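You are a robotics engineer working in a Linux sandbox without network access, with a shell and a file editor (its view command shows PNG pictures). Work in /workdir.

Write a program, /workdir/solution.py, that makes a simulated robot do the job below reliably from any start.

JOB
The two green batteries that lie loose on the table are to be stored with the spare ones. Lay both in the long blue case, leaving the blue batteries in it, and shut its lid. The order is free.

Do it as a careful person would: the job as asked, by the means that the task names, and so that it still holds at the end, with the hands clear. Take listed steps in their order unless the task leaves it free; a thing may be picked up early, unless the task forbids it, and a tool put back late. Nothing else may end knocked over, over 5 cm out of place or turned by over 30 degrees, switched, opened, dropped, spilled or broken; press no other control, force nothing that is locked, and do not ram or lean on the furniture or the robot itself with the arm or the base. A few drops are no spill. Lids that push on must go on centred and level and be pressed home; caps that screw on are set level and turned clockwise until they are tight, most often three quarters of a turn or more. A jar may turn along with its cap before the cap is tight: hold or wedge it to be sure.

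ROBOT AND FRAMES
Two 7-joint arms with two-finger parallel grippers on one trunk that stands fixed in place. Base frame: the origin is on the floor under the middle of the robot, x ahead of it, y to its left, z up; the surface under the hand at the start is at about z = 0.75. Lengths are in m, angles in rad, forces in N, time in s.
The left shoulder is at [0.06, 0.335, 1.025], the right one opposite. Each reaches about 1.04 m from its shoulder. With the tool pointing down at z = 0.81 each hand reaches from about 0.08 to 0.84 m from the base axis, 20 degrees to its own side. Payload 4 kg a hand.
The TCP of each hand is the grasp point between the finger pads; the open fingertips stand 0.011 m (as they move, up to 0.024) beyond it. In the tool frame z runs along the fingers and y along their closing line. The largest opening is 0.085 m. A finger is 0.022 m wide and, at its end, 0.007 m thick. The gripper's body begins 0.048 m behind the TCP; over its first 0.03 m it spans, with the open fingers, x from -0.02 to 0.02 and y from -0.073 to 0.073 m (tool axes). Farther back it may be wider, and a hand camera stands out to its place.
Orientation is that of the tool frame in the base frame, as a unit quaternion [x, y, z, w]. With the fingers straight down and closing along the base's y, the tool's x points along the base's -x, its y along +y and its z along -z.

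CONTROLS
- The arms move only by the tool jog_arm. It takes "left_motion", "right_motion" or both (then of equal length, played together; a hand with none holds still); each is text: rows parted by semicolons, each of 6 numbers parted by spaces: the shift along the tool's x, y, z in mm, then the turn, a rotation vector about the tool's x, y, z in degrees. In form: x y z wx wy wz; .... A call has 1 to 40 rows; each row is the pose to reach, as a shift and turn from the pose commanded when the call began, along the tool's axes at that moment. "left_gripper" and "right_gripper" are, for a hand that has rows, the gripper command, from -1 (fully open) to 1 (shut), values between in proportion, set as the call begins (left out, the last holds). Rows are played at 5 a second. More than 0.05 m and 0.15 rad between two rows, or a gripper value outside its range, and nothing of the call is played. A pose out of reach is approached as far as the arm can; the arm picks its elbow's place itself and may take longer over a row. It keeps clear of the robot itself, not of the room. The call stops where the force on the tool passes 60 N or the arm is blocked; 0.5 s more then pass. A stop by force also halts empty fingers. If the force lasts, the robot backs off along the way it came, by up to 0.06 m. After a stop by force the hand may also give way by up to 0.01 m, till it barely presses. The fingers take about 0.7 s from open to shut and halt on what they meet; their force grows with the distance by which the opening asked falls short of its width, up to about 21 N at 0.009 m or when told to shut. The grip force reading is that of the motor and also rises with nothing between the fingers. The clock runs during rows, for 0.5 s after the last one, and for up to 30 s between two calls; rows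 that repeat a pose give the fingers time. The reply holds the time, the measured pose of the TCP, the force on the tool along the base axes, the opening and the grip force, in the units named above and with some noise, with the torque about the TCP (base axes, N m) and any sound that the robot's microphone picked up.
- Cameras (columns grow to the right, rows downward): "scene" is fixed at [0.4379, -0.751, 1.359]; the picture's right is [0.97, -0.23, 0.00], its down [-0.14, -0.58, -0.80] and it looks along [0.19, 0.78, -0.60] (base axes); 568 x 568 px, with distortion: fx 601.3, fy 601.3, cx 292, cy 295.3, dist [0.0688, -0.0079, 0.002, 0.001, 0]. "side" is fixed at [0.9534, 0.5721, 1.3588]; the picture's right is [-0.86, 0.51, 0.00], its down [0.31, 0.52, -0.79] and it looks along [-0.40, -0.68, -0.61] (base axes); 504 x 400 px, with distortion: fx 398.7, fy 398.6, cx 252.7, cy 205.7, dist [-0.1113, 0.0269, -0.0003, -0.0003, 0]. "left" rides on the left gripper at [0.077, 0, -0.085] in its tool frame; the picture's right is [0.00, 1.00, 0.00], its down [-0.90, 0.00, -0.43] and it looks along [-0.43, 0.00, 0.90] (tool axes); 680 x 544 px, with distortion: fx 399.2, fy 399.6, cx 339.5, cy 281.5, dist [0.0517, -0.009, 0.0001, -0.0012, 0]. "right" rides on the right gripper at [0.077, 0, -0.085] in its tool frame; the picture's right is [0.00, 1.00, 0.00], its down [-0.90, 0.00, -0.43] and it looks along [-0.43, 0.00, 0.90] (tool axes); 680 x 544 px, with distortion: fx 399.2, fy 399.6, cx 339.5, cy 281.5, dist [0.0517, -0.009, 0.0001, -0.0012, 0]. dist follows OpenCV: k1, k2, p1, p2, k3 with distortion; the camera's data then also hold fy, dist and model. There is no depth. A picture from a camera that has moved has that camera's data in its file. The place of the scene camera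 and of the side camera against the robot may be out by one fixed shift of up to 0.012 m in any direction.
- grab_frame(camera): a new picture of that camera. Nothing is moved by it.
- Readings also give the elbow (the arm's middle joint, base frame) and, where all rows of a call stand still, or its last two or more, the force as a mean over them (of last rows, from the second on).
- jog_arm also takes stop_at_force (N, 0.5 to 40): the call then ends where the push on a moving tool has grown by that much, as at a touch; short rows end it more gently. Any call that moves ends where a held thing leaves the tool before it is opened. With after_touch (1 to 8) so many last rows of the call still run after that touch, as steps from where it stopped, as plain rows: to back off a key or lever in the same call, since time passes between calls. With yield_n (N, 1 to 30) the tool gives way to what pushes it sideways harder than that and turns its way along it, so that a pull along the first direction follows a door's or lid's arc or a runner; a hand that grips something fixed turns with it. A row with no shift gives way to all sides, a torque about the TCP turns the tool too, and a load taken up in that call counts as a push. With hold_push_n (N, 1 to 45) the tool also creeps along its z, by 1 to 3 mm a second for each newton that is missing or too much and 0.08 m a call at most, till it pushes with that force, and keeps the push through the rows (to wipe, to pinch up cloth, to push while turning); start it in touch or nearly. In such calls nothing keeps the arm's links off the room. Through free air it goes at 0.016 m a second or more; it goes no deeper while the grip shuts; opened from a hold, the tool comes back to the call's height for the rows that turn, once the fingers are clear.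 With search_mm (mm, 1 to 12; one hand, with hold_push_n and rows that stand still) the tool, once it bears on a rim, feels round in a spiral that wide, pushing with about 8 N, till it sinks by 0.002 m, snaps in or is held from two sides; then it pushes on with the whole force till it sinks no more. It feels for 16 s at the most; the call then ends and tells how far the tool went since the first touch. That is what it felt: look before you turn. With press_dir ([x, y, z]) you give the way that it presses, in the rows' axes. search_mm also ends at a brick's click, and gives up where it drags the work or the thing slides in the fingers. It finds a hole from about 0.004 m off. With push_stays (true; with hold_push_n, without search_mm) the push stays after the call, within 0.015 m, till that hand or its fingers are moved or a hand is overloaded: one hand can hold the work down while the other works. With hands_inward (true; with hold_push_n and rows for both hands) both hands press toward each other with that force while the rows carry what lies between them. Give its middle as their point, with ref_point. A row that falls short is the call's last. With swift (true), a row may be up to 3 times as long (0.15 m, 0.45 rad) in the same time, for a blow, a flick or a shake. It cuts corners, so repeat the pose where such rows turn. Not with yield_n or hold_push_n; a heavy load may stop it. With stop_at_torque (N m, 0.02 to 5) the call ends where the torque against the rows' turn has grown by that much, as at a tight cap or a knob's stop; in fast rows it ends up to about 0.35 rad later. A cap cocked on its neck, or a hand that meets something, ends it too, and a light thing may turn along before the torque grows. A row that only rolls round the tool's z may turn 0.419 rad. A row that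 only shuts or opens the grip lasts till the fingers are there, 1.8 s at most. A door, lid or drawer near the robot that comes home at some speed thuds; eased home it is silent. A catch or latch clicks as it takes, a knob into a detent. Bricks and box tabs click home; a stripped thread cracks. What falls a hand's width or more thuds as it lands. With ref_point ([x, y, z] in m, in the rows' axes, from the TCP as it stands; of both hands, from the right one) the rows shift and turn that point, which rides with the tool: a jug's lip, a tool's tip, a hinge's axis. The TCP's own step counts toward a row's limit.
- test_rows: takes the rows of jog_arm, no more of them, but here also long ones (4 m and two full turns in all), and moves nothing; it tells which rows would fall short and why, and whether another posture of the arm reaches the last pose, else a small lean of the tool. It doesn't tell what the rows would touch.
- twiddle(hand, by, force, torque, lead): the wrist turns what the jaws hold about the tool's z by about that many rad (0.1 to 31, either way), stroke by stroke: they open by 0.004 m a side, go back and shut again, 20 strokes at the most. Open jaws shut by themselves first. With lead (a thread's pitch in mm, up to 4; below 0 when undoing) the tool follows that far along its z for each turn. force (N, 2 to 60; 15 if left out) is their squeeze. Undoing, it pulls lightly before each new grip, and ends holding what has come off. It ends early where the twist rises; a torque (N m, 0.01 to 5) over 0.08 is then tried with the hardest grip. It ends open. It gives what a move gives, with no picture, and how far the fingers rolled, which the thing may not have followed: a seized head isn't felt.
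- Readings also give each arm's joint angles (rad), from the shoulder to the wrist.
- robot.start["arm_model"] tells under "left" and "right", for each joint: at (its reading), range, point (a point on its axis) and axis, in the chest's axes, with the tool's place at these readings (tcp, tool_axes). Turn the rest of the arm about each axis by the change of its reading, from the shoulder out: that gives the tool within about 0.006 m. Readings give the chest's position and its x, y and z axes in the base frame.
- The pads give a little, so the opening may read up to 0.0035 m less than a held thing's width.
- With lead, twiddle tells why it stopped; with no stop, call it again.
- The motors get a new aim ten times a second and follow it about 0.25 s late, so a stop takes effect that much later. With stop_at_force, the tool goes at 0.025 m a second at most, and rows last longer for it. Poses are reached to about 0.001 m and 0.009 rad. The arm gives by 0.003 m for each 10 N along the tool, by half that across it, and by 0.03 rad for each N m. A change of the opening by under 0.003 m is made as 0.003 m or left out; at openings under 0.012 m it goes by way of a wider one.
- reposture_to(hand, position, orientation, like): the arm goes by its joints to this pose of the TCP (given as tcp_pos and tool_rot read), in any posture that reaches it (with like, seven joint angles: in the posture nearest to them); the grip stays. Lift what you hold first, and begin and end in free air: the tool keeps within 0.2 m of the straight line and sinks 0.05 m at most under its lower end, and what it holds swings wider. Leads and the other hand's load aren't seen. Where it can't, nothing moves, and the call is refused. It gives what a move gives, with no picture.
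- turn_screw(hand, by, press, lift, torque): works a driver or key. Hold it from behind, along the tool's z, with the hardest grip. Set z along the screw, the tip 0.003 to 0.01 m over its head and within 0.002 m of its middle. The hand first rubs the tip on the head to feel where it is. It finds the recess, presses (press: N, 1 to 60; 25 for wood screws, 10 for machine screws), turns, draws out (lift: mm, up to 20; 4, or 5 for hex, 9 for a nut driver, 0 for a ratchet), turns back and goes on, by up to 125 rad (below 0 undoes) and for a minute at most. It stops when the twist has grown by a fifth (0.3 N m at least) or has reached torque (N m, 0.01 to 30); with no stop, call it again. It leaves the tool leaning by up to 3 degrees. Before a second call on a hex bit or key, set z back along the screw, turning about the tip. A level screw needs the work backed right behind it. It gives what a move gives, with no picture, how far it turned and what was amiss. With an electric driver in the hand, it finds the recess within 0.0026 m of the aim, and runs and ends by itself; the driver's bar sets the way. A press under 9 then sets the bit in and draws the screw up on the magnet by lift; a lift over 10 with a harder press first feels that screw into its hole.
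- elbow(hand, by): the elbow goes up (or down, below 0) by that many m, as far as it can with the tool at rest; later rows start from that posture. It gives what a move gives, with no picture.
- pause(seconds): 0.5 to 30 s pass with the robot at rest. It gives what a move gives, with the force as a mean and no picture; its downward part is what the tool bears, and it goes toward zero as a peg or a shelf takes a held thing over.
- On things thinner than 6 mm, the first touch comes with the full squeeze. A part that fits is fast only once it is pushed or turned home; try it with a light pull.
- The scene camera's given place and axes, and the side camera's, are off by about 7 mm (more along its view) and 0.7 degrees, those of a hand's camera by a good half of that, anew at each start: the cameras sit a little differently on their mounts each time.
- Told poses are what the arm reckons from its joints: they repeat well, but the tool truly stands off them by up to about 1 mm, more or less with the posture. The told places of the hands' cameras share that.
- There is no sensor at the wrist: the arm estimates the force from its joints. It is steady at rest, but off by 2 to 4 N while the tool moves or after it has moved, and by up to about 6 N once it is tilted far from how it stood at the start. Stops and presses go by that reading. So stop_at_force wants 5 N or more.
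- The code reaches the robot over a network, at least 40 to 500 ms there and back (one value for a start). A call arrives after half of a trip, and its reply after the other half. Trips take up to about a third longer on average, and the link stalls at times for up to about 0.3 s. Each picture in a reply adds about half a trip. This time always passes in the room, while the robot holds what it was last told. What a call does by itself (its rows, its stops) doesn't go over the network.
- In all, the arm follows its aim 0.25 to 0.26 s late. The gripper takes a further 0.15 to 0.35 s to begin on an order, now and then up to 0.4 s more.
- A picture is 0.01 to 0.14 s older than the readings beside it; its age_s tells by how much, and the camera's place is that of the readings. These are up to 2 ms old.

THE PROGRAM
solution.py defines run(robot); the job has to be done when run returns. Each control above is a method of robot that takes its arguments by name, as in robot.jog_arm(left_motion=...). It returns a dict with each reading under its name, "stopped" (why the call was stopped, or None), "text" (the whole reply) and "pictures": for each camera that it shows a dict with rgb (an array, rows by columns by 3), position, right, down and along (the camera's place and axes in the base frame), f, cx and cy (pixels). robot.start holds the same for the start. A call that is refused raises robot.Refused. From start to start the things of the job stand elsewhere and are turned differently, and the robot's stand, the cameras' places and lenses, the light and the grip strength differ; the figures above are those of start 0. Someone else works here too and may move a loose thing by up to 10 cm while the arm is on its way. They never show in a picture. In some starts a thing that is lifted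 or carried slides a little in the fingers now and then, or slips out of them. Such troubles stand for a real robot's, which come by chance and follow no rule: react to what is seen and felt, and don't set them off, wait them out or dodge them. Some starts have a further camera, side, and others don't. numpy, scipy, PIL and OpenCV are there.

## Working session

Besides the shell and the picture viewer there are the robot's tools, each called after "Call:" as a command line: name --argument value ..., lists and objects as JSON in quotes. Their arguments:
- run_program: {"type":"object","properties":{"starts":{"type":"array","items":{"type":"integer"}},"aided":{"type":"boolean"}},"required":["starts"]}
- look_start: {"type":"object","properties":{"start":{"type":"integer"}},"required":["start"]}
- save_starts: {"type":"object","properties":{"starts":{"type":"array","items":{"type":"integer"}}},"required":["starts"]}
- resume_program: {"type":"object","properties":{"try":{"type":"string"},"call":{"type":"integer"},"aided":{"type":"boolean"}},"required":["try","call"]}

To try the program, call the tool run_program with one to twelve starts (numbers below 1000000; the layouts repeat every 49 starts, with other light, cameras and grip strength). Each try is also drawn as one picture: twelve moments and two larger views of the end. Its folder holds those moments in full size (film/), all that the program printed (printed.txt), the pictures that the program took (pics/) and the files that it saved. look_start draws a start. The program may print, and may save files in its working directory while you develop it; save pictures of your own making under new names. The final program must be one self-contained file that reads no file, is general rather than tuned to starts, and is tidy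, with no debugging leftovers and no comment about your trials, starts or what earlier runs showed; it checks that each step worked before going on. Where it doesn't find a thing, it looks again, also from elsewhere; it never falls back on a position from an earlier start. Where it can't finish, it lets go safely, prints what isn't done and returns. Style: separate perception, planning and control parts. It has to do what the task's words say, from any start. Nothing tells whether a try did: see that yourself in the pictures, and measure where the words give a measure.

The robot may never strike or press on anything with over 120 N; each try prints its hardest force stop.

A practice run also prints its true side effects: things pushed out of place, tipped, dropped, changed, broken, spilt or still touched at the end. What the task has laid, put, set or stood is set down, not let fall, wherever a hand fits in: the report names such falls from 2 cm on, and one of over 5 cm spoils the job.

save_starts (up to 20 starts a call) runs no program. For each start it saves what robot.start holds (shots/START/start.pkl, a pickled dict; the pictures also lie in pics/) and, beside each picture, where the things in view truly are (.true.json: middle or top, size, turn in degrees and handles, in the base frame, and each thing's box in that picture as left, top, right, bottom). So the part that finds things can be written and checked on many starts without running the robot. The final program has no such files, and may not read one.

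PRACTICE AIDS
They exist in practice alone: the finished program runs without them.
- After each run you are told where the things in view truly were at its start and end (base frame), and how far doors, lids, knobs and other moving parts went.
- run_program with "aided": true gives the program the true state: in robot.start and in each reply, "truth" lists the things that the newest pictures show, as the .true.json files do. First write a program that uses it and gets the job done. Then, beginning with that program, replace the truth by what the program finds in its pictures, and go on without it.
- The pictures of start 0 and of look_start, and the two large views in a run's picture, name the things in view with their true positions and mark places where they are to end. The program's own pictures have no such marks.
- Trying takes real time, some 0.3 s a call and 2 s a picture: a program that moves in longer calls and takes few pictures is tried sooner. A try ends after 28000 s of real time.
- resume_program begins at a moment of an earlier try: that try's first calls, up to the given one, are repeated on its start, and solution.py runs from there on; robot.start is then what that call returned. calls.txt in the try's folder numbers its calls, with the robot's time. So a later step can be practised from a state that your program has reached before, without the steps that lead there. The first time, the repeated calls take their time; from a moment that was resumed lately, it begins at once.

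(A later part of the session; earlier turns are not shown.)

```bash
cd /workdir && ls runs && ls runs/006_start0 && cat runs/006_start0/printed.txt | head -200
```

```text
004_start0
005_start1
006_start0
006_start2
calls.txt
film
film.png
pics
printed.txt
shots.pkl
solution.py
start.pkl
 find_case: 0.5791 -0.1397 y171.8 lid 80.0 (0.3s)
 find_batteries: ['[ 0.7665 -0.3175  0.757 ] y135 m1.00', '[0.7543 0.2292 0.757 ] y104 m0.98'] (0.1s)
 find_batteries: ['[ 0.7696 -0.3094  0.757 ] y132 m0.93'] (0.0s)
 find_batteries: ['[0.7683 0.2306 0.757 ] y106 m1.00'] (0.0s)
 find_batteries: ['[ 0.7816 -0.3309  0.757 ] y144 m1.00', '[0.7703 0.2258 0.757 ] y116 m1.00'] (0.1s)
  #1 t7.5 repo l [0.3203, 0.4601, 1.0551] F[1.0, -0.3, 0.3] w0.0851 q[-0.4, -0.0, 0.0, 1.9, 0.0, 1.3, 0.5]  
  #2 t8.2 jog_ l [0.3203, 0.4599, 1.0551] F[1.0, -0.3, 0.3] w0.0851 q[-0.4, -0.0, 0.0, 1.9, 0.0, 1.3, 0.5]  
  #3 t12.1 repo r [0.5752, -0.134, 0.9499] F[-1.4, -0.8, 0.8] w0.0851 q[0.2, 0.7, -0.1, 1.2, -0.1, 1.3, 1.8]  
  #4 t13.1 jog_ r [0.5753, -0.1333, 0.9002] F[-0.6, -0.6, 0.2] w0.0851 q[0.2, 0.7, -0.1, 1.3, -0.1, 1.2, 1.8]  
  #5 shot 0 right remote[0.774, -0.313, 0.757]y136.0 remote[0.765, 0.234, 0.757]y109.0 blue c[0.575, -0.172, 0.809]y79.9 blue c[0.58, -0.136, 0.76]y173.0
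 note_case True 0.5798 -0.1367 y172.8 lid 78.6 m0.99
 find_batteries: [] (0.0s)
The case holds 0 of the 2 green batteries.
 plan_transfer: pitch -10 ends False over 0.0 direct True right cost 0.2 goal [ 0.7672 -0.3068  0.7772] tilt 10 reach 0.677 (1.0s)
 home_in right cost 0.2 goal [ 0.7672 -0.3068  0.7772] tilt 10 reach 0.677
  #6 t15.2 jog_ r [0.5753, -0.1332, 0.9498] F[-1.7, 0.3, -0.5] w0.0851 q[0.2, 0.7, -0.1, 1.2, -0.1, 1.3, 1.8]  
  #7 t17.5 repo r [0.7566, -0.2952, 0.9499] F[0.0, 0.2, 0.1] w0.0851 q[0.1, 1.0, 0.0, 0.6, 0.1, 1.5, 2.2]  
  #8 t19.0 jog_ r [0.7564, -0.2948, 0.9002] F[0.8, -0.5, 0.0] w0.034 q[0.1, 1.0, -0.0, 0.7, 0.1, 1.3, 2.2]  
  #9 shot 1 right remote[0.774, -0.313, 0.757]y136.0 remote[0.765, 0.234, 0.757]y109.0 blue c[0.575, -0.172, 0.809]y79.9 notebo[0.83, -0.48, 0.756]y-6.0 blue c[0.58, -0.136, 0.76]y173.0 test b[1.048, -0.398, 0.773]y-0.0 batter[1.06, -0.4, 0.764]y-102.0 doubtf[0.93, -0.651, 0.761]y-7.0 doubtf[0.93, -0.679, 0.761]y0.0 green [0.93, -0.68, 0.758]y-90.0
 find_batteries: ['[ 0.7728 -0.311   0.757 ] y135 m1.00'] (0.0s)
 plan_transfer: pitch -10 ends False over 0.0 direct True right cost 0.2 goal [ 0.7703 -0.3085  0.7772] tilt 10 reach 0.677 (1.0s)
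 home_in right cost 0.2 goal [ 0.7703 -0.3085  0.7772] tilt 10 reach 0.677
  #10 t21.1 jog_ r [0.7588, -0.2969, 0.8998] F[-1.1, 0.3, -1.2] w0.0344 q[0.1, 1.0, -0.0, 0.7, 0.2, 1.3, 2.2]  
  #11 shot 2 right remote[0.774, -0.313, 0.757]y136.0 remote[0.765, 0.234, 0.757]y109.0 blue c[0.575, -0.172, 0.809]y79.9 notebo[0.83, -0.48, 0.756]y-6.0 blue c[0.58, -0.136, 0.76]y173.0 test b[1.048, -0.398, 0.773]y-0.0 batter[1.06, -0.4, 0.764]y-102.0 doubtf[0.93, -0.651, 0.761]y-7.0 doubtf[0.93, -0.679, 0.761]y0.0 green [0.93, -0.68, 0.758]y-90.0
 find_batteries: ['[ 0.7732 -0.3115  0.757 ] y136 m1.00'] (0.0s)
  #12 t23.0 jog_ r [0.7708, -0.309, 0.8063] F[-0.5, -0.7, 0.6] w0.0344 q[0.1, 1.1, -0.0, 0.8, 0.2, 1.1, 2.2]  
  #13 shot 3 right remote[0.774, -0.313, 0.757]y136.0 remote[0.765, 0.234, 0.757]y109.0 blue c[0.575, -0.172, 0.809]y79.9 notebo[0.83, -0.48, 0.756]y-6.0 blue c[0.58, -0.136, 0.76]y173.0 test b[1.048, -0.398, 0.773]y-0.0 batter[1.06, -0.4, 0.764]y-102.0 doubtf[0.93, -0.651, 0.761]y-7.0 doubtf[0.93, -0.679, 0.761]y0.0 green [0.93, -0.68, 0.758]y-90.0 doubtf[0.93, -0.709, 0.761]y7.0 pink c[1.136, -0.071, 0.777]y-0.0
 find_batteries: ['[ 0.7726 -0.3114  0.757 ] y137 m0.89'] (0.1s)
  #14 t25.9 jog_ r [0.77, -0.3087, 0.7767] F[-0.3, 0.2, 0.2] w0.034 q[0.1, 1.1, -0.0, 0.8, 0.2, 1.1, 2.2]  
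  #15 t27.1 jog_ r [0.7701, -0.3087, 0.777] F[-0.2, 0.4, 0.6] w0.0141 q[0.1, 1.1, -0.0, 0.8, 0.2, 1.1, 2.2]  
  #16 t29.5 jog_ r [0.7582, -0.2971, 0.9002] F[-1.6, 0.4, -0.8] w0.0141 q[0.1, 1.0, -0.0, 0.7, 0.2, 1.3, 2.2]  
  #17 shot 4 right remote[0.762, -0.301, 0.88]y137.0 remote[0.765, 0.234, 0.757]y109.0 blue c[0.575, -0.172, 0.809]y79.9 notebo[0.83, -0.48, 0.756]y-6.0 blue c[0.58, -0.136, 0.76]y173.0 test b[1.048, -0.398, 0.773]y-0.0 batter[1.06, -0.4, 0.764]y-102.0 doubtf[0.93, -0.651, 0.761]y-7.0 doubtf[0.93, -0.679, 0.761]y0.0 green [0.93, -0.68, 0.758]y-90.0
 find_held: [ 0.   0.  20.5] [ 0.98  0.   -0.19] m0.59 world [ 0.7607 -0.2995  0.88  ] y137 (0.0s)
 home_in right cost 1.0 goal [ 0.5208 -0.1253  0.7818] tilt 11 reach 0.541
  #18 t30.8 jog_ r [0.7576, -0.2977, 0.9501] F[0.7, 0.0, -1.3] w0.0141 q[0.1, 1.0, -0.1, 0.6, 0.2, 1.4, 2.3]  
  #19 t35.5 repo r [0.523, -0.1081, 0.95] F[1.2, 0.3, -0.2] w0.0141 q[0.6, 0.6, 0.1, 1.3, 0.1, 1.3, 0.9]  
  #20 t36.5 jog_ r [0.5232, -0.1084, 0.9002] F[-0.1, -0.2, 1.0] w0.0141 q[0.6, 0.7, 0.1, 1.4, 0.1, 1.2, 0.9]  
  #21 shot 5 right remote[0.522, -0.114, 0.88]y83.0 remote[0.765, 0.234, 0.757]y109.0 blue c[0.575, -0.172, 0.809]y79.9 blue c[0.58, -0.136, 0.76]y173.0
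 find_held: [ 0.   0.  20.5] [ 0.98  0.   -0.19] m0.78 world [ 0.5228 -0.1122  0.88  ] y83 (0.0s)
 note_case True 0.5803 -0.1364 y172.8 lid 78.6 m0.97
  #22 t38.4 jog_ r [0.5212, -0.1247, 0.8099] F[0.6, 0.8, -0.9] w0.0141 q[0.6, 0.8, 0.1, 1.5, 0.1, 1.0, 0.9]  
  #23 shot 6 right remote[0.52, -0.131, 0.79]y83.0 remote[0.765, 0.234, 0.757]y109.0 blue c[0.575, -0.172, 0.809]y79.9 blue c[0.58, -0.136, 0.76]y173.0
 find_held: [ 0.   0.  20.5] [ 0.98  0.   -0.2 ] m0.75 world [ 0.5208 -0.1285  0.7897] y83 (0.0s)
 find_case: None (0.2s)
 note_case False 0.5803 -0.1364 y172.8 lid 78.6 m0.85
Trying again: the case is not where it was.
 plan_transfer: pitch -10 ends False over 0.0 direct True left cost 0.6 goal [0.7673 0.234  0.7772] tilt 10 reach 0.696 (1.0s)
  #24 t41.4 jog_ r [0.5213, -0.1251, 0.95] F[-1.2, 0.9, -1.4] w0.0141 q[0.5, 0.6, 0.0, 1.3, 0.1, 1.3, 0.9]  
  #25 t44.7 repo r [0.3198, -0.46, 1.0555] F[1.6, 0.9, -0.9] w0.0141 q[-0.3, -0.0, 0.1, 1.9, 0.0, 1.3, 0.5]  
  #26 t46.4 jog_ r [0.3203, -0.46, 1.0544] F[1.0, 1.1, -0.9] w0.0851 q[-0.3, -0.0, 0.1, 1.9, 0.0, 1.3, 0.5]  {'heard': 'thud, thud, thud'}
 home_in left cost 0.6 goal [0.7673 0.234  0.7772] tilt 10 reach 0.696
  #27 t54.0 repo l [0.7612, 0.2502, 0.9498] F[0.0, 2.1, 0.9] w0.0851 q[0.1, 1.1, 0.1, 0.4, -0.3, 1.6, -1.9]  
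  #28 t55.4 jog_ l [0.7631, 0.2499, 0.9001] F[0.9, 1.2, 1.7] w0.0344 q[0.1, 1.1, 0.1, 0.5, -0.3, 1.5, -1.8]  
  #29 shot 7 left remote[0.318, -0.461, 0.007]y-10.0 remote[0.765, 0.234, 0.757]y109.0 blue c[0.129, -0.346, 0.025]y165.0 plush [0.917, 0.467, 0.778]yNone remote[0.812, 0.59, 0.763]y-86.0 plush [0.999, 0.595, 0.778]yNone
 find_batteries: ['[0.765  0.2337 0.757 ] y108 m1.00'] (0.1s)
 plan_transfer: pitch -10 ends False over 0.0 direct True left cost 0.4 goal [0.7639 0.2371 0.7772] tilt 10 reach 0.690 (1.1s)
 home_in left cost 0.4 goal [0.7639 0.2371 0.7772] tilt 10 reach 0.690
  #30 t57.4 jog_ l [0.758, 0.2527, 0.8988] F[2.0, 0.3, 1.7] w0.0344 q[0.1, 1.1, 0.1, 0.6, -0.2, 1.4, -1.9]  
  #31 shot 8 left remote[0.318, -0.461, 0.007]y-10.0 remote[0.765, 0.234, 0.757]y109.0 blue c[0.129, -0.346, 0.025]y165.0 plush [0.917, 0.467, 0.778]yNone remote[0.812, 0.59, 0.763]y-86.0 plush [0.999, 0.595, 0.778]yNone
 find_batteries: ['[0.7652 0.2337 0.757 ] y108 m0.98'] (0.0s)
  #32 t59.4 jog_ l [0.7643, 0.237, 0.8052] F[0.9, 0.9, 0.0] w0.0344 q[0.1, 1.2, 0.1, 0.7, -0.3, 1.2, -1.9]  
  #33 shot 9 left remote[0.318, -0.461, 0.007]y-10.0 remote[0.765, 0.234, 0.757]y109.0 blue c[0.129, -0.346, 0.025]y165.0 plush [0.917, 0.467, 0.778]yNone remote[0.812, 0.59, 0.763]y-86.0 plush [0.999, 0.595, 0.778]yNone
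 find_batteries: ['[0.7655 0.2333 0.757 ] y108 m0.89'] (0.1s)
  #34 t62.3 jog_ l [0.764, 0.2366, 0.7765] F[-0.3, 1.5, 1.5] w0.0344 q[0.1, 1.2, 0.1, 0.7, -0.3, 1.2, -1.8]  
  #35 t63.6 jog_ l [0.7641, 0.2367, 0.7769] F[-0.2, 1.5, 1.6] w0.0141 q[0.1, 1.2, 0.1, 0.7, -0.3, 1.2, -1.8]  
  #36 t66.0 jog_ l [0.7592, 0.2527, 0.8997] F[-1.2, 0.5, 0.1] w0.0141 q[0.1, 1.1, 0.1, 0.6, -0.3, 1.4, -1.9]  
  #37 shot 10 left remote[0.318, -0.461, 0.007]y-10.0 remote[0.76, 0.25, 0.879]y109.0 blue c[0.129, -0.346, 0.025]y165.0 plush [0.917, 0.467, 0.778]yNone remote[0.812, 0.59, 0.763]y-86.0 plush [0.999, 0.595, 0.778]yNone
 find_held: [ 0.   0.  20.8] [ 0.98  0.   -0.17] m0.69 world [0.7603 0.2493 0.8792] y108 (0.0s)
 home_in left cost 0.9 goal [ 0.5212 -0.1254  0.7821] tilt 10 reach 0.620
  #38 t67.4 jog_ l [0.7585, 0.2524, 0.9503] F[0.9, 0.9, -0.3] w0.0141 q[0.1, 1.1, 0.1, 0.4, -0.3, 1.6, -1.9]  
  #39 t69.8 repo l [0.5267, -0.0805, 0.9505] F[2.2, 0.1, 0.0] w0.0141 q[0.7, 0.8, 0.0, 1.1, -0.2, 1.2, -2.0]  
  #40 t70.8 jog_ l [0.5267, -0.0803, 0.9005] F[0.6, 1.4, 0.8] w0.0141 q[0.6, 0.8, 0.0, 1.2, -0.2, 1.1, -2.0]  
  #41 shot 11 left remote[0.318, -0.461, 0.007]y-10.0 remote[0.526, -0.083, 0.881]y83.0 blue c[0.129, -0.346, 0.025]y165.0
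 find_held: [-0.7  0.  20.8] [ 0.98  0.   -0.17] m0.80 world [ 0.5262 -0.0846  0.8802] y83 (0.0s)
 find_case: None (0.0s)
 note_case False 0.5803 -0.1364 y172.8 lid 78.6 m0.01
Trying again: the case is not where it was.
  #42 t71.9 jog_ l [0.5266, -0.0799, 0.9499] F[0.6, 0.7, -0.7] w0.0141 q[0.7, 0.8, 0.0, 1.1, -0.2, 1.2, -2.0]  
  #43 reposture_to REFUSED it found no way there; nothing moved
Trying again: the left arm can't swing there: it found no way there; nothing moved.
  #44 reposture_to REFUSED it found no way there; nothing moved
Trying again: the left arm can't swing there: it found no way there; nothing moved.
  #45 reposture_to REFUSED it found no way there; nothing moved
Trying again: the left arm can't swing there: it found no way there; nothing moved.
  #46 reposture_to REFUSED it found no way there; nothing moved
Trying again: the left arm can't swing there: it found no way there; nothing moved.
  #47 reposture_to REFUSED it found no way there; nothing moved
Trying again: the left arm can't swing there: it found no way there; nothing moved.
  #48 reposture_to REFUSED it found no way there; nothing moved
Trying again: the left arm can't swing there: it found no way there; nothing moved.
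  #49 reposture_to REFUSED it found no way there; nothing moved
Trying again: the left arm can't swing there: it found no way there; nothing moved.
  #50 reposture_to REFUSED it found no way there; nothing moved
Trying again: the left arm can't swing there: it found no way there; nothing moved.
  #51 reposture_to REFUSED it found no way there; nothing moved
Trying again: the left arm can't swing there: it found no way there; nothing moved.
  #52 reposture_to REFUSED it found no way there; nothing moved
Trying again: the left arm can't swing there: it found no way there; nothing moved.
  #53 reposture_to REFUSED it found no way there; nothing moved
Trying again: the left arm can't swing there: it found no way there; nothing moved.
  #54 reposture_to REFUSED it found no way there; nothing moved
Trying again: the left arm can't swing there: it found no way there; nothing moved.
  #55 reposture_to REFUSED it found no way there; nothing moved
Trying again: the left arm can't swing there: it found no way there; nothing moved.
  #56 reposture_to REFUSED it found no way there; nothing moved
Trying again: the left arm can't swing there: it found no way there; nothing moved.
  #57 reposture_to REFUSED it found no way there; nothing moved
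Trying again: the left arm can't swing there: it found no way there; nothing moved.
  #58 reposture_to REFUSED it found no way there; nothing moved
Trying again: the left arm can't swing there: it found no way there; nothing moved.
  #59 reposture_to REFUSED it found no way there; nothing moved
Trying again: the left arm can't swing there: it found no way there; nothing moved.
  #60 reposture_to REFUSED it found no way there; nothing moved
Trying again: the left arm can't swing there: it found no way there; nothing moved.
  #61 reposture_to REFUSED it found no way there; nothing moved
Trying again: the left arm can't swing there: it found no way there; nothing moved.
  #62 reposture_to REFUSED it found no way there; nothing moved
Traceback (most recent call last):
  File "solution.py", line 999, in swing
    reply = self.robot.reposture_to(hand=self.name, position=pose.position.tolist(), like=posture.tolist(),
  File "solution.py", line 1306, in call
    r = getattr(s.r, name)(**kw)
Refused: it found no way there; nothing moved

The above exception was the direct cause of the following exception:

Traceback (most recent call last):
  File "solution.py", line 1357, in run
    _PLAIN(_Proxy(robot))
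    ~~~~~~^^^^^^^^^^^^^^^
  File "solution.py", line 1289, in run
    Job(robot).run()
    ~~~~~~~~~~~~~~^^
  File "solution.py", line 1072, in run
    self.withdraw()
    ~~~~~~~~~~~~~^^
  File "solution.py", line 1284, in withdraw
    hand.park()
    ~~~~~~~~~^^
  File "solution.py", line 1022, in park
    self.travel(plan_parking(self.arm), FULL_OPENING)
    ~~~~~~~~~~~^^^^^^^^^^^^^^^^^^^^^^^^^^^^^^^^^^^^^^
  File "solution.py", line 1015, in travel
    self.swing(self.arm.raised(start, TRANSIT_Z), move.posture)
    ~~~~~~~~~~^^^^^^^^^^^^^^^^^^^^^^^^^^^^^^^^^^^^^^^^^^^^^^^^^
  File "solution.py", line 1002, in swing
    raise Fault(f"the {self.name} arm can't swing there: {refusal}") from refusal
<run_path>.Fault: the left arm can't swing there: it found no way there; nothing moved

cpu 7.327781271
```

View /workdir/runs/006_start0/film.png

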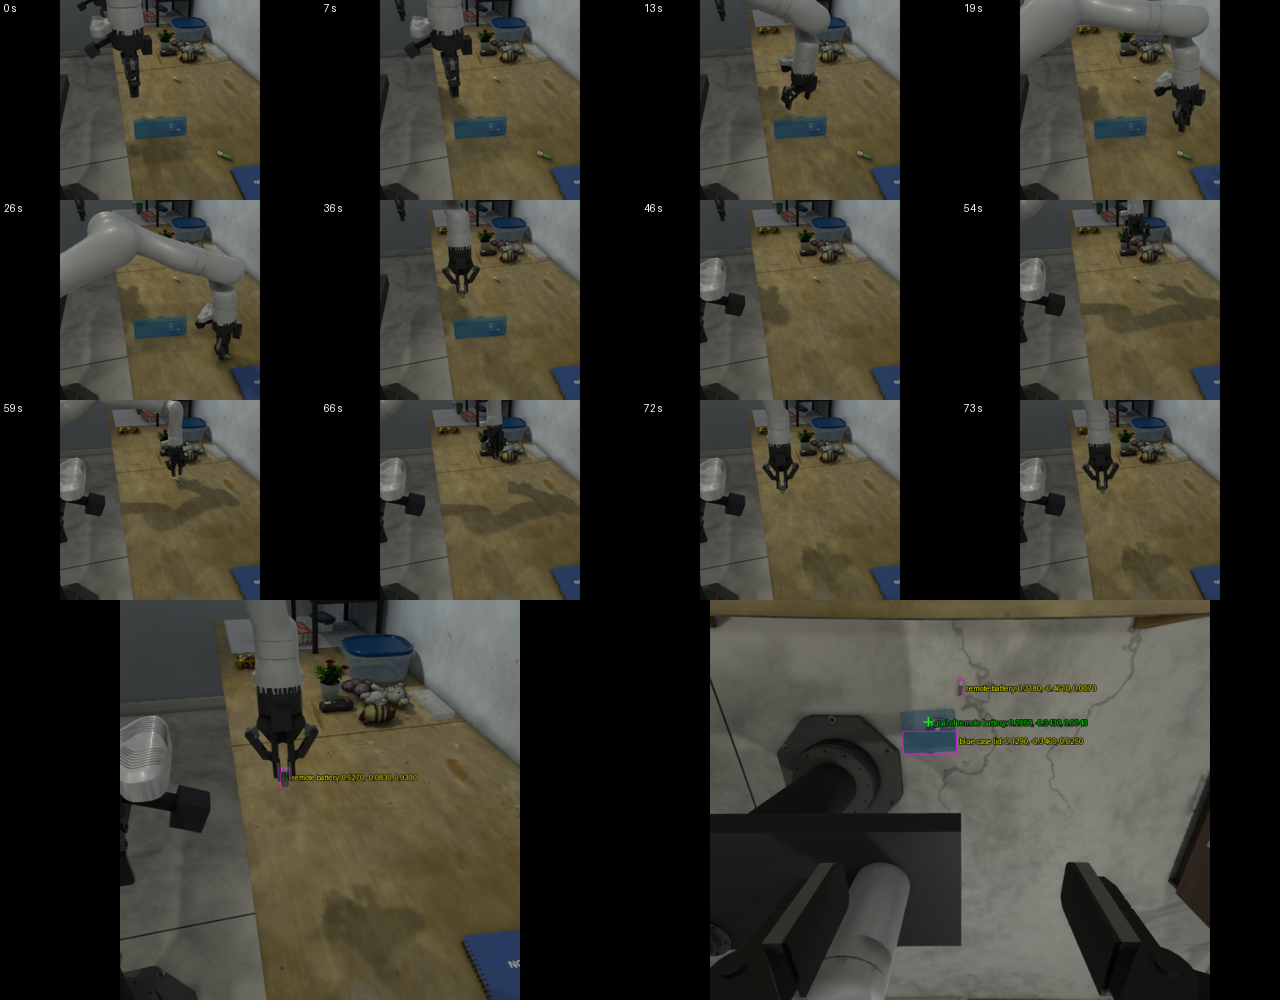

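```bash
cd /workdir && cat dev/p1_geometry.py dev/p4_control.py dev/p5_job.py dev/tail.py build.sh
```

```text
"""Store the two loose green batteries in the long blue case and shut its lid.

The file has five parts:
  Geometry    frames, and the shapes of the case, a battery and the gripper
  Perception  colour classes and silhouette fits in the pictures
  Planning    arm kinematics, and the choice of views, grasps, places and the push on the lid
  Control     moves of one hand
  The job     the steps in their order, each checked before the next

Lengths are in m, angles in rad and forces in N.
"""
from dataclasses import dataclass, field, replace
from functools import lru_cache
from itertools import product

import cv2
import numpy as np
from scipy.ndimage import map_coordinates
from scipy.spatial.transform import Rotation

# ======================================================================================
# Geometry
# ======================================================================================

X, Y, Z = np.eye(3)
DEG = np.pi / 180
TABLE_Z = 0.75

BATTERY_LENGTH = 0.050
BATTERY_RADIUS = 0.007
GREEN_LENGTH = 0.033

CASE_HALF_LENGTH = 0.100
CASE_HALF_WIDTH = 0.037
CASE_HEIGHT = 0.020
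CASE_WALL = 0.004
HINGE_Y = 0.0375
LID_THICKNESS = 0.007
LID_UPRIGHT = 80 * DEG

FULL_OPENING = 0.085
FINGER_HALF_WIDTH = 0.011
CAMERA_POSITION = np.array([0.0769, 0.0, -0.0845])
CAMERA_AXES = np.array([[0.0, -0.9028, -0.4301], [1.0, 0.0, 0.0], [0.0, -0.4301, 0.9028]])


def unit(vector):
    return np.asarray(vector, float) / np.linalg.norm(vector)


def heading(yaw):
    return np.array([np.cos(yaw), np.sin(yaw), 0.0])


def turn(axis, angle):
    return cv2.Rodrigues(np.asarray(axis, float) * angle)[0]


def bearing(direction):
    return np.arctan2(direction[1], direction[0])


def rotation_vector(matrix):
    return Rotation.from_matrix(matrix).as_rotvec()


def axes_from(z, towards_x):
    """Axes as columns, with this z and with x as near as can be to the other direction."""
    z = unit(z)
    x = unit(towards_x - z * (towards_x @ z))
    return np.column_stack([x, np.cross(z, x), z])


@dataclass
class Pose:
    position: np.ndarray
    axes: np.ndarray = field(default_factory=lambda: np.eye(3))

    def __matmul__(self, other):
        return Pose(self.place(other.position), self.axes @ other.axes)

    def inverse(self):
        return Pose(-self.position @ self.axes, self.axes.T)

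    def place(self, points):
        return np.asarray(points) @ self.axes.T + self.position

    def local(self, points):
        return (np.asarray(points) - self.position) @ self.axes

    def shifted(self, shift):
        return Pose(self.position + shift, self.axes)

    def at_height(self, z):
        return self.shifted((z - self.position[2]) * Z)

    def towards(self, other, share):
        swing = rotation_vector(self.axes.T @ other.axes)
        return Pose(self.position + share * (other.position - self.position), self.axes @ turn(swing, share))

    def gap(self, other):
        """The distance and the angle between two poses."""
        return (np.linalg.norm(other.position - self.position),
                np.linalg.norm(rotation_vector(self.axes.T @ other.axes)))


@dataclass
class Box:
    pose: Pose
    half: np.ndarray

    @classmethod
    def spanning(cls, frame, low, high):
        return cls(frame @ Pose(np.add(low, high) / 2), np.abs(np.subtract(high, low)) / 2)

    def distance(self, points):
        """The signed distance of each point from the box."""
        excess = np.abs(self.pose.local(points)) - self.half
        x, y, z = excess[..., 0], excess[..., 1], excess[..., 2]
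        outside = np.sqrt(np.maximum(x, 0) ** 2 + np.maximum(y, 0) ** 2 + np.maximum(z, 0) ** 2)
        return outside + np.minimum(np.maximum(np.maximum(x, y), z), 0)

    def surface_points(self, spacing):
        grid = np.array(list(product(*[np.linspace(-1, 1, int(np.ceil(2 * h / spacing)) + 1) for h in self.half])))
        return self.pose.place(grid[np.abs(grid).max(axis=1) == 1] * self.half)

    def carried_by(self, pose):
        return Box(pose @ self.pose, self.half)


def rounded_slab(layers):
    """Points of a convex slab over the case's outline, from pairs of a height and an inset."""
    corner = [(-0.006, 0.0), (-0.0018, -0.0018), (0.0, -0.006)]
    return np.array([(sx * (CASE_HALF_LENGTH - inset + dx), sy * (CASE_HALF_WIDTH - inset + dy), z)
                     for (z, inset), (dx, dy), sx, sy in product(layers, corner, (1, -1), (1, -1))])


TRAY_SHAPE = rounded_slab([(0.0, 0.002), (0.003, 0.0), (CASE_HEIGHT, 0.0)])
LID_SHAPE = rounded_slab([(0.0, 0.0), (LID_THICKNESS - 0.002, 0.0), (LID_THICKNESS, 0.002)]) - HINGE_Y * Y
RING = np.array([(0.0, np.cos(a), np.sin(a)) for a in np.arange(12) * 30 * DEG])


@dataclass
class Case:
    """The case's frame lies on the table under its middle, with y towards the hinge."""
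    x: float
    y: float
    yaw: float
    lid: float = LID_UPRIGHT

    @property
    def frame(self):
        return Pose(np.array([self.x, self.y, TABLE_Z]), turn(Z, self.yaw))

    @property
    def lid_frame(self):
        """On the hinge; the lid lies along -y and its outer face looks along z."""
        return self.frame @ Pose(HINGE_Y * Y + CASE_HEIGHT * Z, turn(X, -self.lid))

    def solids(self):
        return [self.frame.place(TRAY_SHAPE), self.lid_frame.place(LID_SHAPE)]

    def walls(self):
        outer = np.array([CASE_HALF_LENGTH, CASE_HALF_WIDTH, CASE_HEIGHT])
        inner_corners = [(-outer[0], outer[1] - CASE_WALL, 0), (outer[0] - CASE_WALL, -outer[1], 0)]
        return [Box.spanning(self.frame, np.multiply(corner, flip), outer * flip)
                for corner in inner_corners for flip in ((1, 1, 1), (-1, -1, 1))]

    def lid_boxes(self):
        edge = -HINGE_Y - CASE_HALF_WIDTH
        plate = Box.spanning(self.lid_frame, (-CASE_HALF_LENGTH, edge, 0), (CASE_HALF_LENGTH, 0, LID_THICKNESS))
        tab = Box.spanning(self.lid_frame, (-0.016, edge - 0.004, -0.008), (0.016, edge, LID_THICKNESS))
        return [plate, tab]

    def covers(self, points, margin=0.0):
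        local = np.abs(self.frame.local(points))
        return (local[..., 0] < CASE_HALF_LENGTH + margin) & (local[..., 1] < CASE_HALF_WIDTH + margin)


@dataclass(eq=False)
class Battery:
    """The axis points from the green end to the white one."""
    centre: np.ndarray
    axis: np.ndarray

    @property
    def frame(self):
        side = unit(np.cross(Z if abs(self.axis[2]) < 0.9 else Y, self.axis))
        return Pose(self.centre, np.column_stack([self.axis, side, np.cross(self.axis, side)]))

    def carried_by(self, pose):
        return Battery(pose.place(self.centre), pose.axes @ self.axis)

    def change_from(self, other):
        """The least shift and turn on the table that bring the other battery here, either end first."""
        return Battery(self.centre, self.axis * np.copysign(1, self.axis @ other.axis)).frame @ other.frame.inverse()

    def stretch(self, start, end, count=2, radius=BATTERY_RADIUS):
        """Rings of surface points between two distances from the green end."""
        stations = np.linspace(start, end, count) - BATTERY_LENGTH / 2
        return self.frame.place((stations[:, None, None] * X + radius * RING).reshape(-1, 3))

    def surface_points(self):
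        return self.stretch(0, BATTERY_LENGTH, 7)

    def box(self):
        return Box(self.frame, np.array([BATTERY_LENGTH / 2, BATTERY_RADIUS, BATTERY_RADIUS]))


def fingertip(opening):
    """How far the fingertips stand beyond the TCP; they swing on a parallel linkage."""
    return np.sqrt(0.0575 ** 2 - (opening / 2 - 0.0056) ** 2) - 0.033


@lru_cache(maxsize=None)
def gripper_points(opening):
    """Points on the surface of the gripper, its camera and the wrist, in the tool frame."""
    tool = Pose(np.zeros(3))
    inner, tip = opening / 2, fingertip(opening)

    def link(start, end, half_width, half_thickness):
        start, end = np.r_[0.0, start], np.r_[0.0, end]
        half = np.array([half_width, half_thickness, np.linalg.norm(end - start) / 2 + 0.003])
        return Box(Pose((start + end) / 2, axes_from(end - start, X)), half)

    heel = (inner + 0.028, tip - 0.046)
    knuckle = (0.058 + 0.22 * inner, -0.064 - 0.56 * inner)
    finger = [Box.spanning(tool, (-FINGER_HALF_WIDTH, inner, tip - 0.038), (FINGER_HALF_WIDTH, inner + 0.008, tip)),
              Box.spanning(tool, (-0.009, inner + 0.008, tip - 0.038), (0.009, inner + 0.0145, tip - 0.006)),
              link((inner + 0.012, tip - 0.044), heel, 0.0135, 0.006),
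              link(heel, knuckle, 0.0135, 0.006),
              link((inner + 0.011, tip - 0.044), (0.013, -0.080), 0.0195, 0.006)]
    body = [Box.spanning(tool, (-0.020, -0.025, -0.080), (0.020, 0.025, -0.048)),
            Box.spanning(tool, (-0.022, -0.043, -0.100), (0.022, 0.043, -0.070)),
            Box.spanning(tool, (-0.057, -0.020, -0.122), (-0.028, 0.020, -0.080)),
            Box.spanning(tool, (0.038, -0.008, -0.128), (0.062, 0.008, -0.100)),
            Box.spanning(tool, (0.060, -0.020, -0.122), (0.108, 0.020, -0.074)),
            Box.spanning(tool, (0.038, -0.046, -0.180), (0.085, 0.046, -0.128))]
    one_finger = np.vstack([box.surface_points(0.008) for box in finger])
    wrist = [0.042 * np.roll(RING, -1, axis=1) + z * Z for z in np.arange(-0.095, -0.23, -0.015)]
    return np.vstack([one_finger, one_finger * (1, -1, 1), *wrist, *[box.surface_points(0.012) for box in body]])


# ======================================================================================
# Control
# ======================================================================================

class Fault(Exception):
    """A step did not work as planned."""


class Hand:
    """One arm with its gripper and camera."""

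    def __init__(self, robot, name):
        self.robot, self.name, self.arm = robot, name, Arm(robot.start, name)
        self.mount_error, self.mount_quality = find_mount_error(robot.start["pictures"][name])
        self.parked, self.clicked = False, False
        self._read(robot.start)
        self.commanded = self.pose

    def _read(self, reply):
        self.pose = Pose(np.array(reply[f"{self.name}_tcp_pos"]),
                         Rotation.from_quat(reply[f"{self.name}_tool_rot"]).as_matrix())
        self.joints = np.array(reply[f"{self.name}_joint angles"])
        self.width = reply[f"{self.name}_grip_width"]
        self.clicked = self.clicked or "click" in str(reply.get("heard"))

    def _settle(self, reply, goal):
        """Take in the reply to a move; whether the move ran to its end."""
        self._read(reply)
        self.parked = False
        complete = not reply["stopped"] and not any("out of reach" in key for key in reply)
        self.commanded = goal if complete else self.pose
        return complete

    def jog(self, path, opening=None, step=0.03, stop_at_force=None):
        """Play a path in rows no longer than the step; False if something stopped it."""
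        poses = [self.commanded]
        for pose in path:
            last = poses[-1]
            distance, angle = last.gap(pose)
            count = int(max(distance / step, angle / 0.1)) + 1
            poses += [last.towards(pose, (index + 1) / count) for index in range(count)]
        options = {} if stop_at_force is None else {"stop_at_force": stop_at_force}
        if opening is not None:
            options[f"{self.name}_gripper"] = float(np.clip(1 - 2 * opening / FULL_OPENING, -1, 1))
        for first in range(1, len(poses), 40):
            batch = poses[first:first + 40]
            rows = [self.commanded.inverse() @ pose for pose in batch]
            options[f"{self.name}_motion"] = "; ".join(
                " ".join(f"{value:.2f}" for value in (*row.position * 1000, *rotation_vector(row.axes) / DEG))
                for row in rows)
            if not self._settle(self.robot.jog_arm(**options), batch[-1]):
                return False
        return True

    def follow(self, path, opening=None, step=0.03):
        """Play a path through free air."""
        if not self.jog(path, opening, step):
            raise Fault(f"the {self.name} hand was stopped on its way")

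    def feel(self, path, force=8.0):
        """Play a path slowly, ending it at a touch; how far the hand is from the path's end then."""
        self.jog(path, step=0.003, stop_at_force=force)
        return self.pose.gap(path[-1])[0]

    def grip(self, opening):
        self.jog([self.commanded], opening)

    def holds(self, width):
        return width - 0.005 < self.width < width + 0.008

    def swing(self, pose, posture):
        """Go by the joints, into a posture near the given one."""
        try:
            reply = self.robot.reposture_to(hand=self.name, position=pose.position.tolist(), like=posture.tolist(),
                                            orientation=Rotation.from_matrix(pose.axes).as_quat().tolist())
        except self.robot.Refused as refusal:
            raise Fault(f"the {self.name} arm can't swing there: {refusal}") from refusal
        if not self._settle(reply, pose):
            raise Fault(f"the {self.name} hand was stopped in its swing")

    def rise(self, z):
        if self.commanded.position[2] < z - 0.002:
            self.follow([self.arm.raised(self.commanded, z)])

    def travel(self, move, opening=None):
        """Go over everything on the table to the start of a move."""
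        start = move.path[0]
        if np.abs(move.posture - self.joints).max() > 0.5:
            self.rise(TRANSIT_Z)
            self.swing(self.arm.raised(start, TRANSIT_Z), move.posture)
        self.rise(HOVER_Z)
        self.follow([start], opening)

    def park(self):
        """Wait beside the trunk with open fingers, out of the way of the other arm and the cameras."""
        if not self.parked:
            self.travel(plan_parking(self.arm), FULL_OPENING)
            self.parked = True

    def look(self):
        picture = self.robot.grab_frame(camera=self.name)["pictures"][self.name]
        if self.width > FULL_OPENING - 0.001 and self.mount_quality < 0.8:
            error, quality = find_mount_error(picture)
            if quality > self.mount_quality:
                self.mount_error, self.mount_quality = error, quality
        return View(picture, self.mount_error)


# ======================================================================================
# The job
# ======================================================================================

BATTERIES = 2
MOST_STEPS = 24
SEARCH_SPOTS = [(0.72, -0.2), (0.72, 0.2), (0.9, 0.0), (0.5, 0.0), (0.88, -0.35), (0.88, 0.35), (0.55, -0.4), (0.55, 0.4)]


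class Job:
    def __init__(self, robot):
        self.robot = robot
        self.hands = {name: Hand(robot, name) for name in ("left", "right")}
        self.arms = [hand.arm for hand in self.hands.values()]
        self.world = World(TableMap())
        self.inspected = False
        self.shut = False

    def run(self):
        """Take the next step that the state of things calls for, until all is done."""
        self.survey([View(picture, self.hands[name].mount_error if name in self.hands else None)
                     for name, picture in self.robot.start["pictures"].items()])
        for _ in range(MOST_STEPS):
            try:
                if self.world.case is None:
                    self.search(lambda: self.world.case is not None)
                elif not self.inspected:
                    self.inspect_case()
                elif len(self.world.stored) < BATTERIES and not self.world.loose:
                    self.search(lambda: self.world.loose)
                elif len(self.world.stored) < BATTERIES:
                    self.move_battery(self.world.loose[0])
                elif not self.shut:
                    self.shut_lid()
                else:
                    break
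            except Fault as fault:
                print(f"Trying again: {fault}.")
        self.withdraw()

    def use(self, arm):
        """The hand of this arm, once the other one is out of its way."""
        for hand in self.hands.values():
            if hand.arm is not arm:
                hand.park()
        return self.hands[arm.name]

    # ---- keeping track of things

    def survey(self, views):
        """Find the case and the batteries roughly, in pictures from afar."""
        world = self.world
        for view in views:
            world.table.add(view)
        if world.case is None:
            world.case = find_case(views)
        sightings = [(battery, match / np.linalg.norm(battery.centre - view.camera.position))
                     for view in views for battery, match in find_batteries(view, world.case)
                     if match > 0.5 and (world.case is None or not world.case.covers(battery.centre))]
        world.loose = [battery for battery, _ in distinct(sightings, 0.06)]

    def search(self, found):
        """Look over the table again, with the fixed cameras and then from one spot after another."""
        for hand in self.hands.values():
            hand.park()
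        fixed = [name for name in self.robot.start["pictures"] if name not in self.hands]
        self.survey([View(self.robot.grab_frame(camera=name)["pictures"][name]) for name in fixed])
        for spot in SEARCH_SPOTS:
            if found():
                return
            self.survey([self.view_from(plan_view(self.arms, np.r_[spot, TABLE_Z], TABLE_Z + 0.3))])
        self.inspected = False

    def view_from(self, move):
        if move is None:
            raise Fault("no hand can look there")
        hand = self.use(move.arm)
        hand.travel(move, FULL_OPENING)
        return hand.look()

    def note_case(self, view, free_lid):
        """Measure the case anew in a close picture; the change of its pose."""
        before = self.world.case
        case, _ = fit_case([view], before, 0.002, 3, free_lid)
        if case_match(view, case) < 0.85:
            case = find_case([view], before.lid)
        if case is None:
            return None
        self.world.case = case
        return case.frame @ before.frame.inverse()

    def note_batteries(self, view):
        """Take over what a close picture shows of loose batteries; those that it shows in the case."""
        world = self.world
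        world.table.add(view)
        seen = [battery for battery, match in find_batteries(view, world.case) if match > 0.55]
        loose = [battery for battery in seen if not world.case.covers(battery.centre)]
        world.loose = loose + [old for old in world.loose
                               if view.sample(view.wood, old.stretch(0.005, GREEN_LENGTH, 4, 0.003)).mean() < 0.7
                               and all(np.linalg.norm(old.centre - new.centre) > 0.05 for new in loose)]
        return [battery for battery in seen if world.case.covers(battery.centre)]

    def inspect_case(self):
        """Look into the case from close by: where it stands, how far it is open and what lies in it."""
        world = self.world
        view = self.view_from(plan_view(self.arms, world.case.frame.position, case=world.case))
        before = world.case.frame
        if self.note_case(view, free_lid=True) is None:
            world.case = None
            raise Fault("the case is not where it was")
        if before.gap(world.case.frame)[0] < 0.03:
            world.spares = find_spares(view, world.case) or world.spares
            world.stored = [battery.carried_by(world.case.frame.inverse()) for battery in self.note_batteries(view)]
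            self.inspected = True
            print(f"The case holds {len(world.stored)} of the {BATTERIES} green batteries.")

    # ---- moving things

    def home_in(self, hand, move, correct, opening=None):
        """Go to just above the goal of a move, corrected by a look from each stop; None if it needs a new plan."""
        hand.travel(move, opening)
        move = correct(move)
        if move is None:
            return None
        hand.follow(move.path[:2], step=0.02)
        corrected = correct(move)
        if corrected is None:
            hand.follow(move.path[:1])
        return corrected

    def move_battery(self, battery):
        """Take a loose battery up and lay it in the case, or nearer to the arm that can."""
        world = self.world
        transfer = plan_transfer(self.arms, world, battery, EASY_LAYING_COST if world.case.lid < LID_WIDE - 6 * DEG else np.inf)
        if transfer is None and world.case.lid < LID_WIDE - 6 * DEG:
            self.push_lid(LID_WIDE)
            return
        if transfer is None:
            world.loose.remove(battery)
            raise Fault("no hand can bring that battery into the case")
        hand = self.use(transfer.pick.arm)
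        if self.take_up(hand, battery, transfer):
            self.lay_down(hand, transfer)

    def take_up(self, hand, battery, transfer):
        """Whether the battery was taken; it isn't if a closer look calls for a new plan."""
        world = self.world

        def correct(move):
            nonlocal battery
            self.note_batteries(hand.look())
            world.loose.sort(key=lambda other: np.linalg.norm(other.centre - battery.centre))
            if not world.loose:
                return None
            before, battery = battery, world.loose[0]
            return move.carried_by(battery.change_from(before), 0.005)

        move = self.home_in(hand, transfer.pick, correct, transfer.pick.opening)
        if move is None:
            return False
        if hand.feel(move.path[1:]) > 0.004:
            hand.follow(move.path[1::-1])
            raise Fault("the fingers met something above the table")
        hand.grip(0.0)
        if not hand.holds(transfer.grip.width):
            hand.grip(move.opening)
            hand.follow(move.path[1::-1])
            raise Fault("the fingers did not close on the battery")
        world.loose.remove(battery)
        hand.follow(move.path[1::-1], step=0.015)
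        return True

    def lay_down(self, hand, transfer):
        """Lay the held battery in the case, or else on a bare place of the table."""
        world, grip = self.world, transfer.grip
        held = grip.held()

        def look_at_load():
            nonlocal held
            if not hand.holds(grip.width):
                raise Fault("the battery has slipped out of the fingers")
            view = hand.look()
            held, _ = find_held(view, hand.pose, held)
            return view

        def correct(move):
            before = held
            view = look_at_load()
            slide = Pose(move.path[-1].axes @ (before.centre - held.centre) * (1, 1, 0))
            change = self.note_case(view, free_lid=False) if into_case else Pose(np.zeros(3))
            if change is None:
                raise Fault("the case is not where it was")
            return move.carried_by(slide @ change, 0.008)

        look_at_load()
        for _ in range(6):
            move = plan_laying(hand.arm, grip, held, world, places_in_case(world)) if transfer.direct else None
            into_case = move is not None
            move = move or plan_laying(hand.arm, grip, held, world, places_on_table(world))
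            move = move and self.home_in(hand, move, correct)
            if move is None:
                continue
            if hand.feel(move.path[1:]) > 0.007:
                hand.follow(move.path[1::-1])
                continue
            hand.grip(move.opening)
            hand.follow(move.path[1::-1], step=0.015)
            if into_case:
                self.inspected = False
            else:
                world.loose.insert(0, held.carried_by(move.path[-1]))
            return
        raise Fault("the battery could not be laid down")

    def push_lid(self, angle):
        """Push the lid to this angle with shut fingers; at 0, press it into its catch."""
        world = self.world
        move = plan_push(self.arms, world, angle)
        if move is None:
            raise Fault("no hand can reach the lid")
        hand = self.use(move.arm)

        def correct(move):
            change = self.note_case(hand.look(), free_lid=False)
            return change and move.carried_by(change, 0.008)

        move = self.home_in(hand, move, correct, 0.0)
        self.inspected = False
        if move is None:
            return
        start = move.path[-1]
        hand.clicked = False
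        hand.follow(move.path[1:], step=0.01)
        if angle > 0:
            hand.jog(lid_arc(world.case, start, angle), step=0.004, stop_at_force=10)
            hand.follow(move.path[::-1], step=0.015)
        else:
            arc = lid_arc(world.case, start, 0.0)
            hand.jog(arc[:-1], step=0.005, stop_at_force=10)
            hand.jog([arc[-1].shifted(-0.004 * Z)], step=0.0015, stop_at_force=12)
            self.shut = hand.clicked
            hand.follow([hand.commanded.shifted(RIM_LIFT * Z)])
        world.case = replace(world.case, lid=angle)

    def shut_lid(self):
        self.push_lid(0.0)
        self.inspected = self.inspected or self.shut

    def withdraw(self):
        for hand in self.hands.values():
            hand.park()
        print("Done." if self.shut else "Not done.")


def run(robot):
    Job(robot).run()


# ---- development logging (not part of the final program)
import pickle as _pk, time as _time, traceback as _tb
_SH = []
_PLAIN = run


class _Proxy:
    def __init__(s, robot):
        s.r = robot; s.start = robot.start; s.Refused = robot.Refused; s.n = 0

    def __getattr__(s, name):
        def call(**kw):
            s.n += 1
            try:
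                r = getattr(s.r, name)(**kw)
            except Exception as e:
                print(f'  #{s.n} {name} REFUSED {e}'); raise
            if name == 'grab_frame':
                _SH.append((kw['camera'], r['pictures'][kw['camera']], r.get('truth')))
                t = ' '.join(f"{x['name'][:6]}{x.get('centre', x.get('top'))}y{x.get('yaw', x.get('now'))}" for x in r.get('truth') or [] if x['name'] != 'new battery' and 'top' not in x)
                print(f'  #{s.n} shot {len(_SH) - 1} {kw["camera"]} {t}')
            else:
                h = kw.get('hand') or ('left' if 'left_motion' in kw else 'right')
                extra = {k: v for k, v in r.items() if not (k.startswith(('left_', 'right_', 'chest')) or 'allow' in k or k in ('t', 'text', 'truth', 'pictures', 'stopped'))}
                print(f"  #{s.n} t{r['t']} {name[:4]} {h[0]} {r[h + '_tcp_pos']} F{r[h + '_force']} w{r[h + '_grip_width']} q{np.round(r[h + '_joint angles'], 1).tolist()} {r['stopped'] or ''} {extra or ''}")
            return r
        return call


def _wrap(name, show):
    f = globals()[name]
    def g(*a, **k):
        t0 = _time.process_time(); r = f(*a, **k); print(f' {name}: {show(r, *a)} ({_time.process_time() - t0:.1f}s)'); return r
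    globals()[name] = g


def _mv(m):
    return m and f"{m.arm.name} cost {m.cost:.1f} goal {m.path[-1].position.round(4)} tilt {np.degrees(np.arccos(-m.path[-1].axes[2, 2])):.0f} reach {m.arm.reach(m.path[-1].axes, m.path[-1].position):.3f}"


def _bt(b):
    return f"{b.centre.round(4)} y{bearing(b.axis) / DEG:.0f}"


def _cs(c):
    return c and f"{c.x:.4f} {c.y:.4f} y{c.yaw / DEG:.1f} lid {c.lid / DEG:.1f}"


_wrap('plan_transfer', lambda r, *a: r and f"pitch {r.grip.pitch / DEG:.0f} ends {r.grip.by_ends} over {r.grip.overhang} direct {r.direct} {_mv(r.pick)}")
_wrap('plan_push', lambda r, *a: _mv(r))
_wrap('find_batteries', lambda r, *a: [f"{_bt(b)} m{m:.2f}" for b, m in r])
_wrap('find_held', lambda r, v, tool, e: f"{(r[0].centre * 1000).round(1)} {r[0].axis.round(2)} m{r[1]:.2f} world {_bt(r[0].carried_by(tool))}")
_wrap('find_case', lambda r, *a: _cs(r))
_nc = Job.note_case
def _note_case(self, view, *a, **k):
    r = _nc(self, view, *a, **k); print(' note_case', r is not None, _cs(self.world.case), f'm{case_match(view, self.world.case):.2f}'); return r
Job.note_case = _note_case
_hi = Job.home_in
def _home_in(self, hand, move, *a, **k):
    print(' home_in', _mv(move)); return _hi(self, hand, move, *a, **k)
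Job.home_in = _home_in


def run(robot):
    try:
        _PLAIN(_Proxy(robot))
    except Exception:
        print(_tb.format_exc())
    _pk.dump(_SH, open('shots.pkl', 'wb'))
    _pk.dump(robot.start, open('start.pkl', 'wb'))
    print('cpu', _time.process_time())
#!/bin/bash
cd /workdir
cat dev/p1_geometry.py dev/p2_perception.py dev/p3_planning.py dev/p4_control.py dev/p5_job.py > dev/full.py
if [ "$1" = final ]; then cp dev/full.py solution.py; else cat dev/full.py dev/tail.py > solution.py; fi
python -c "import solution" && wc -l solution.py
```

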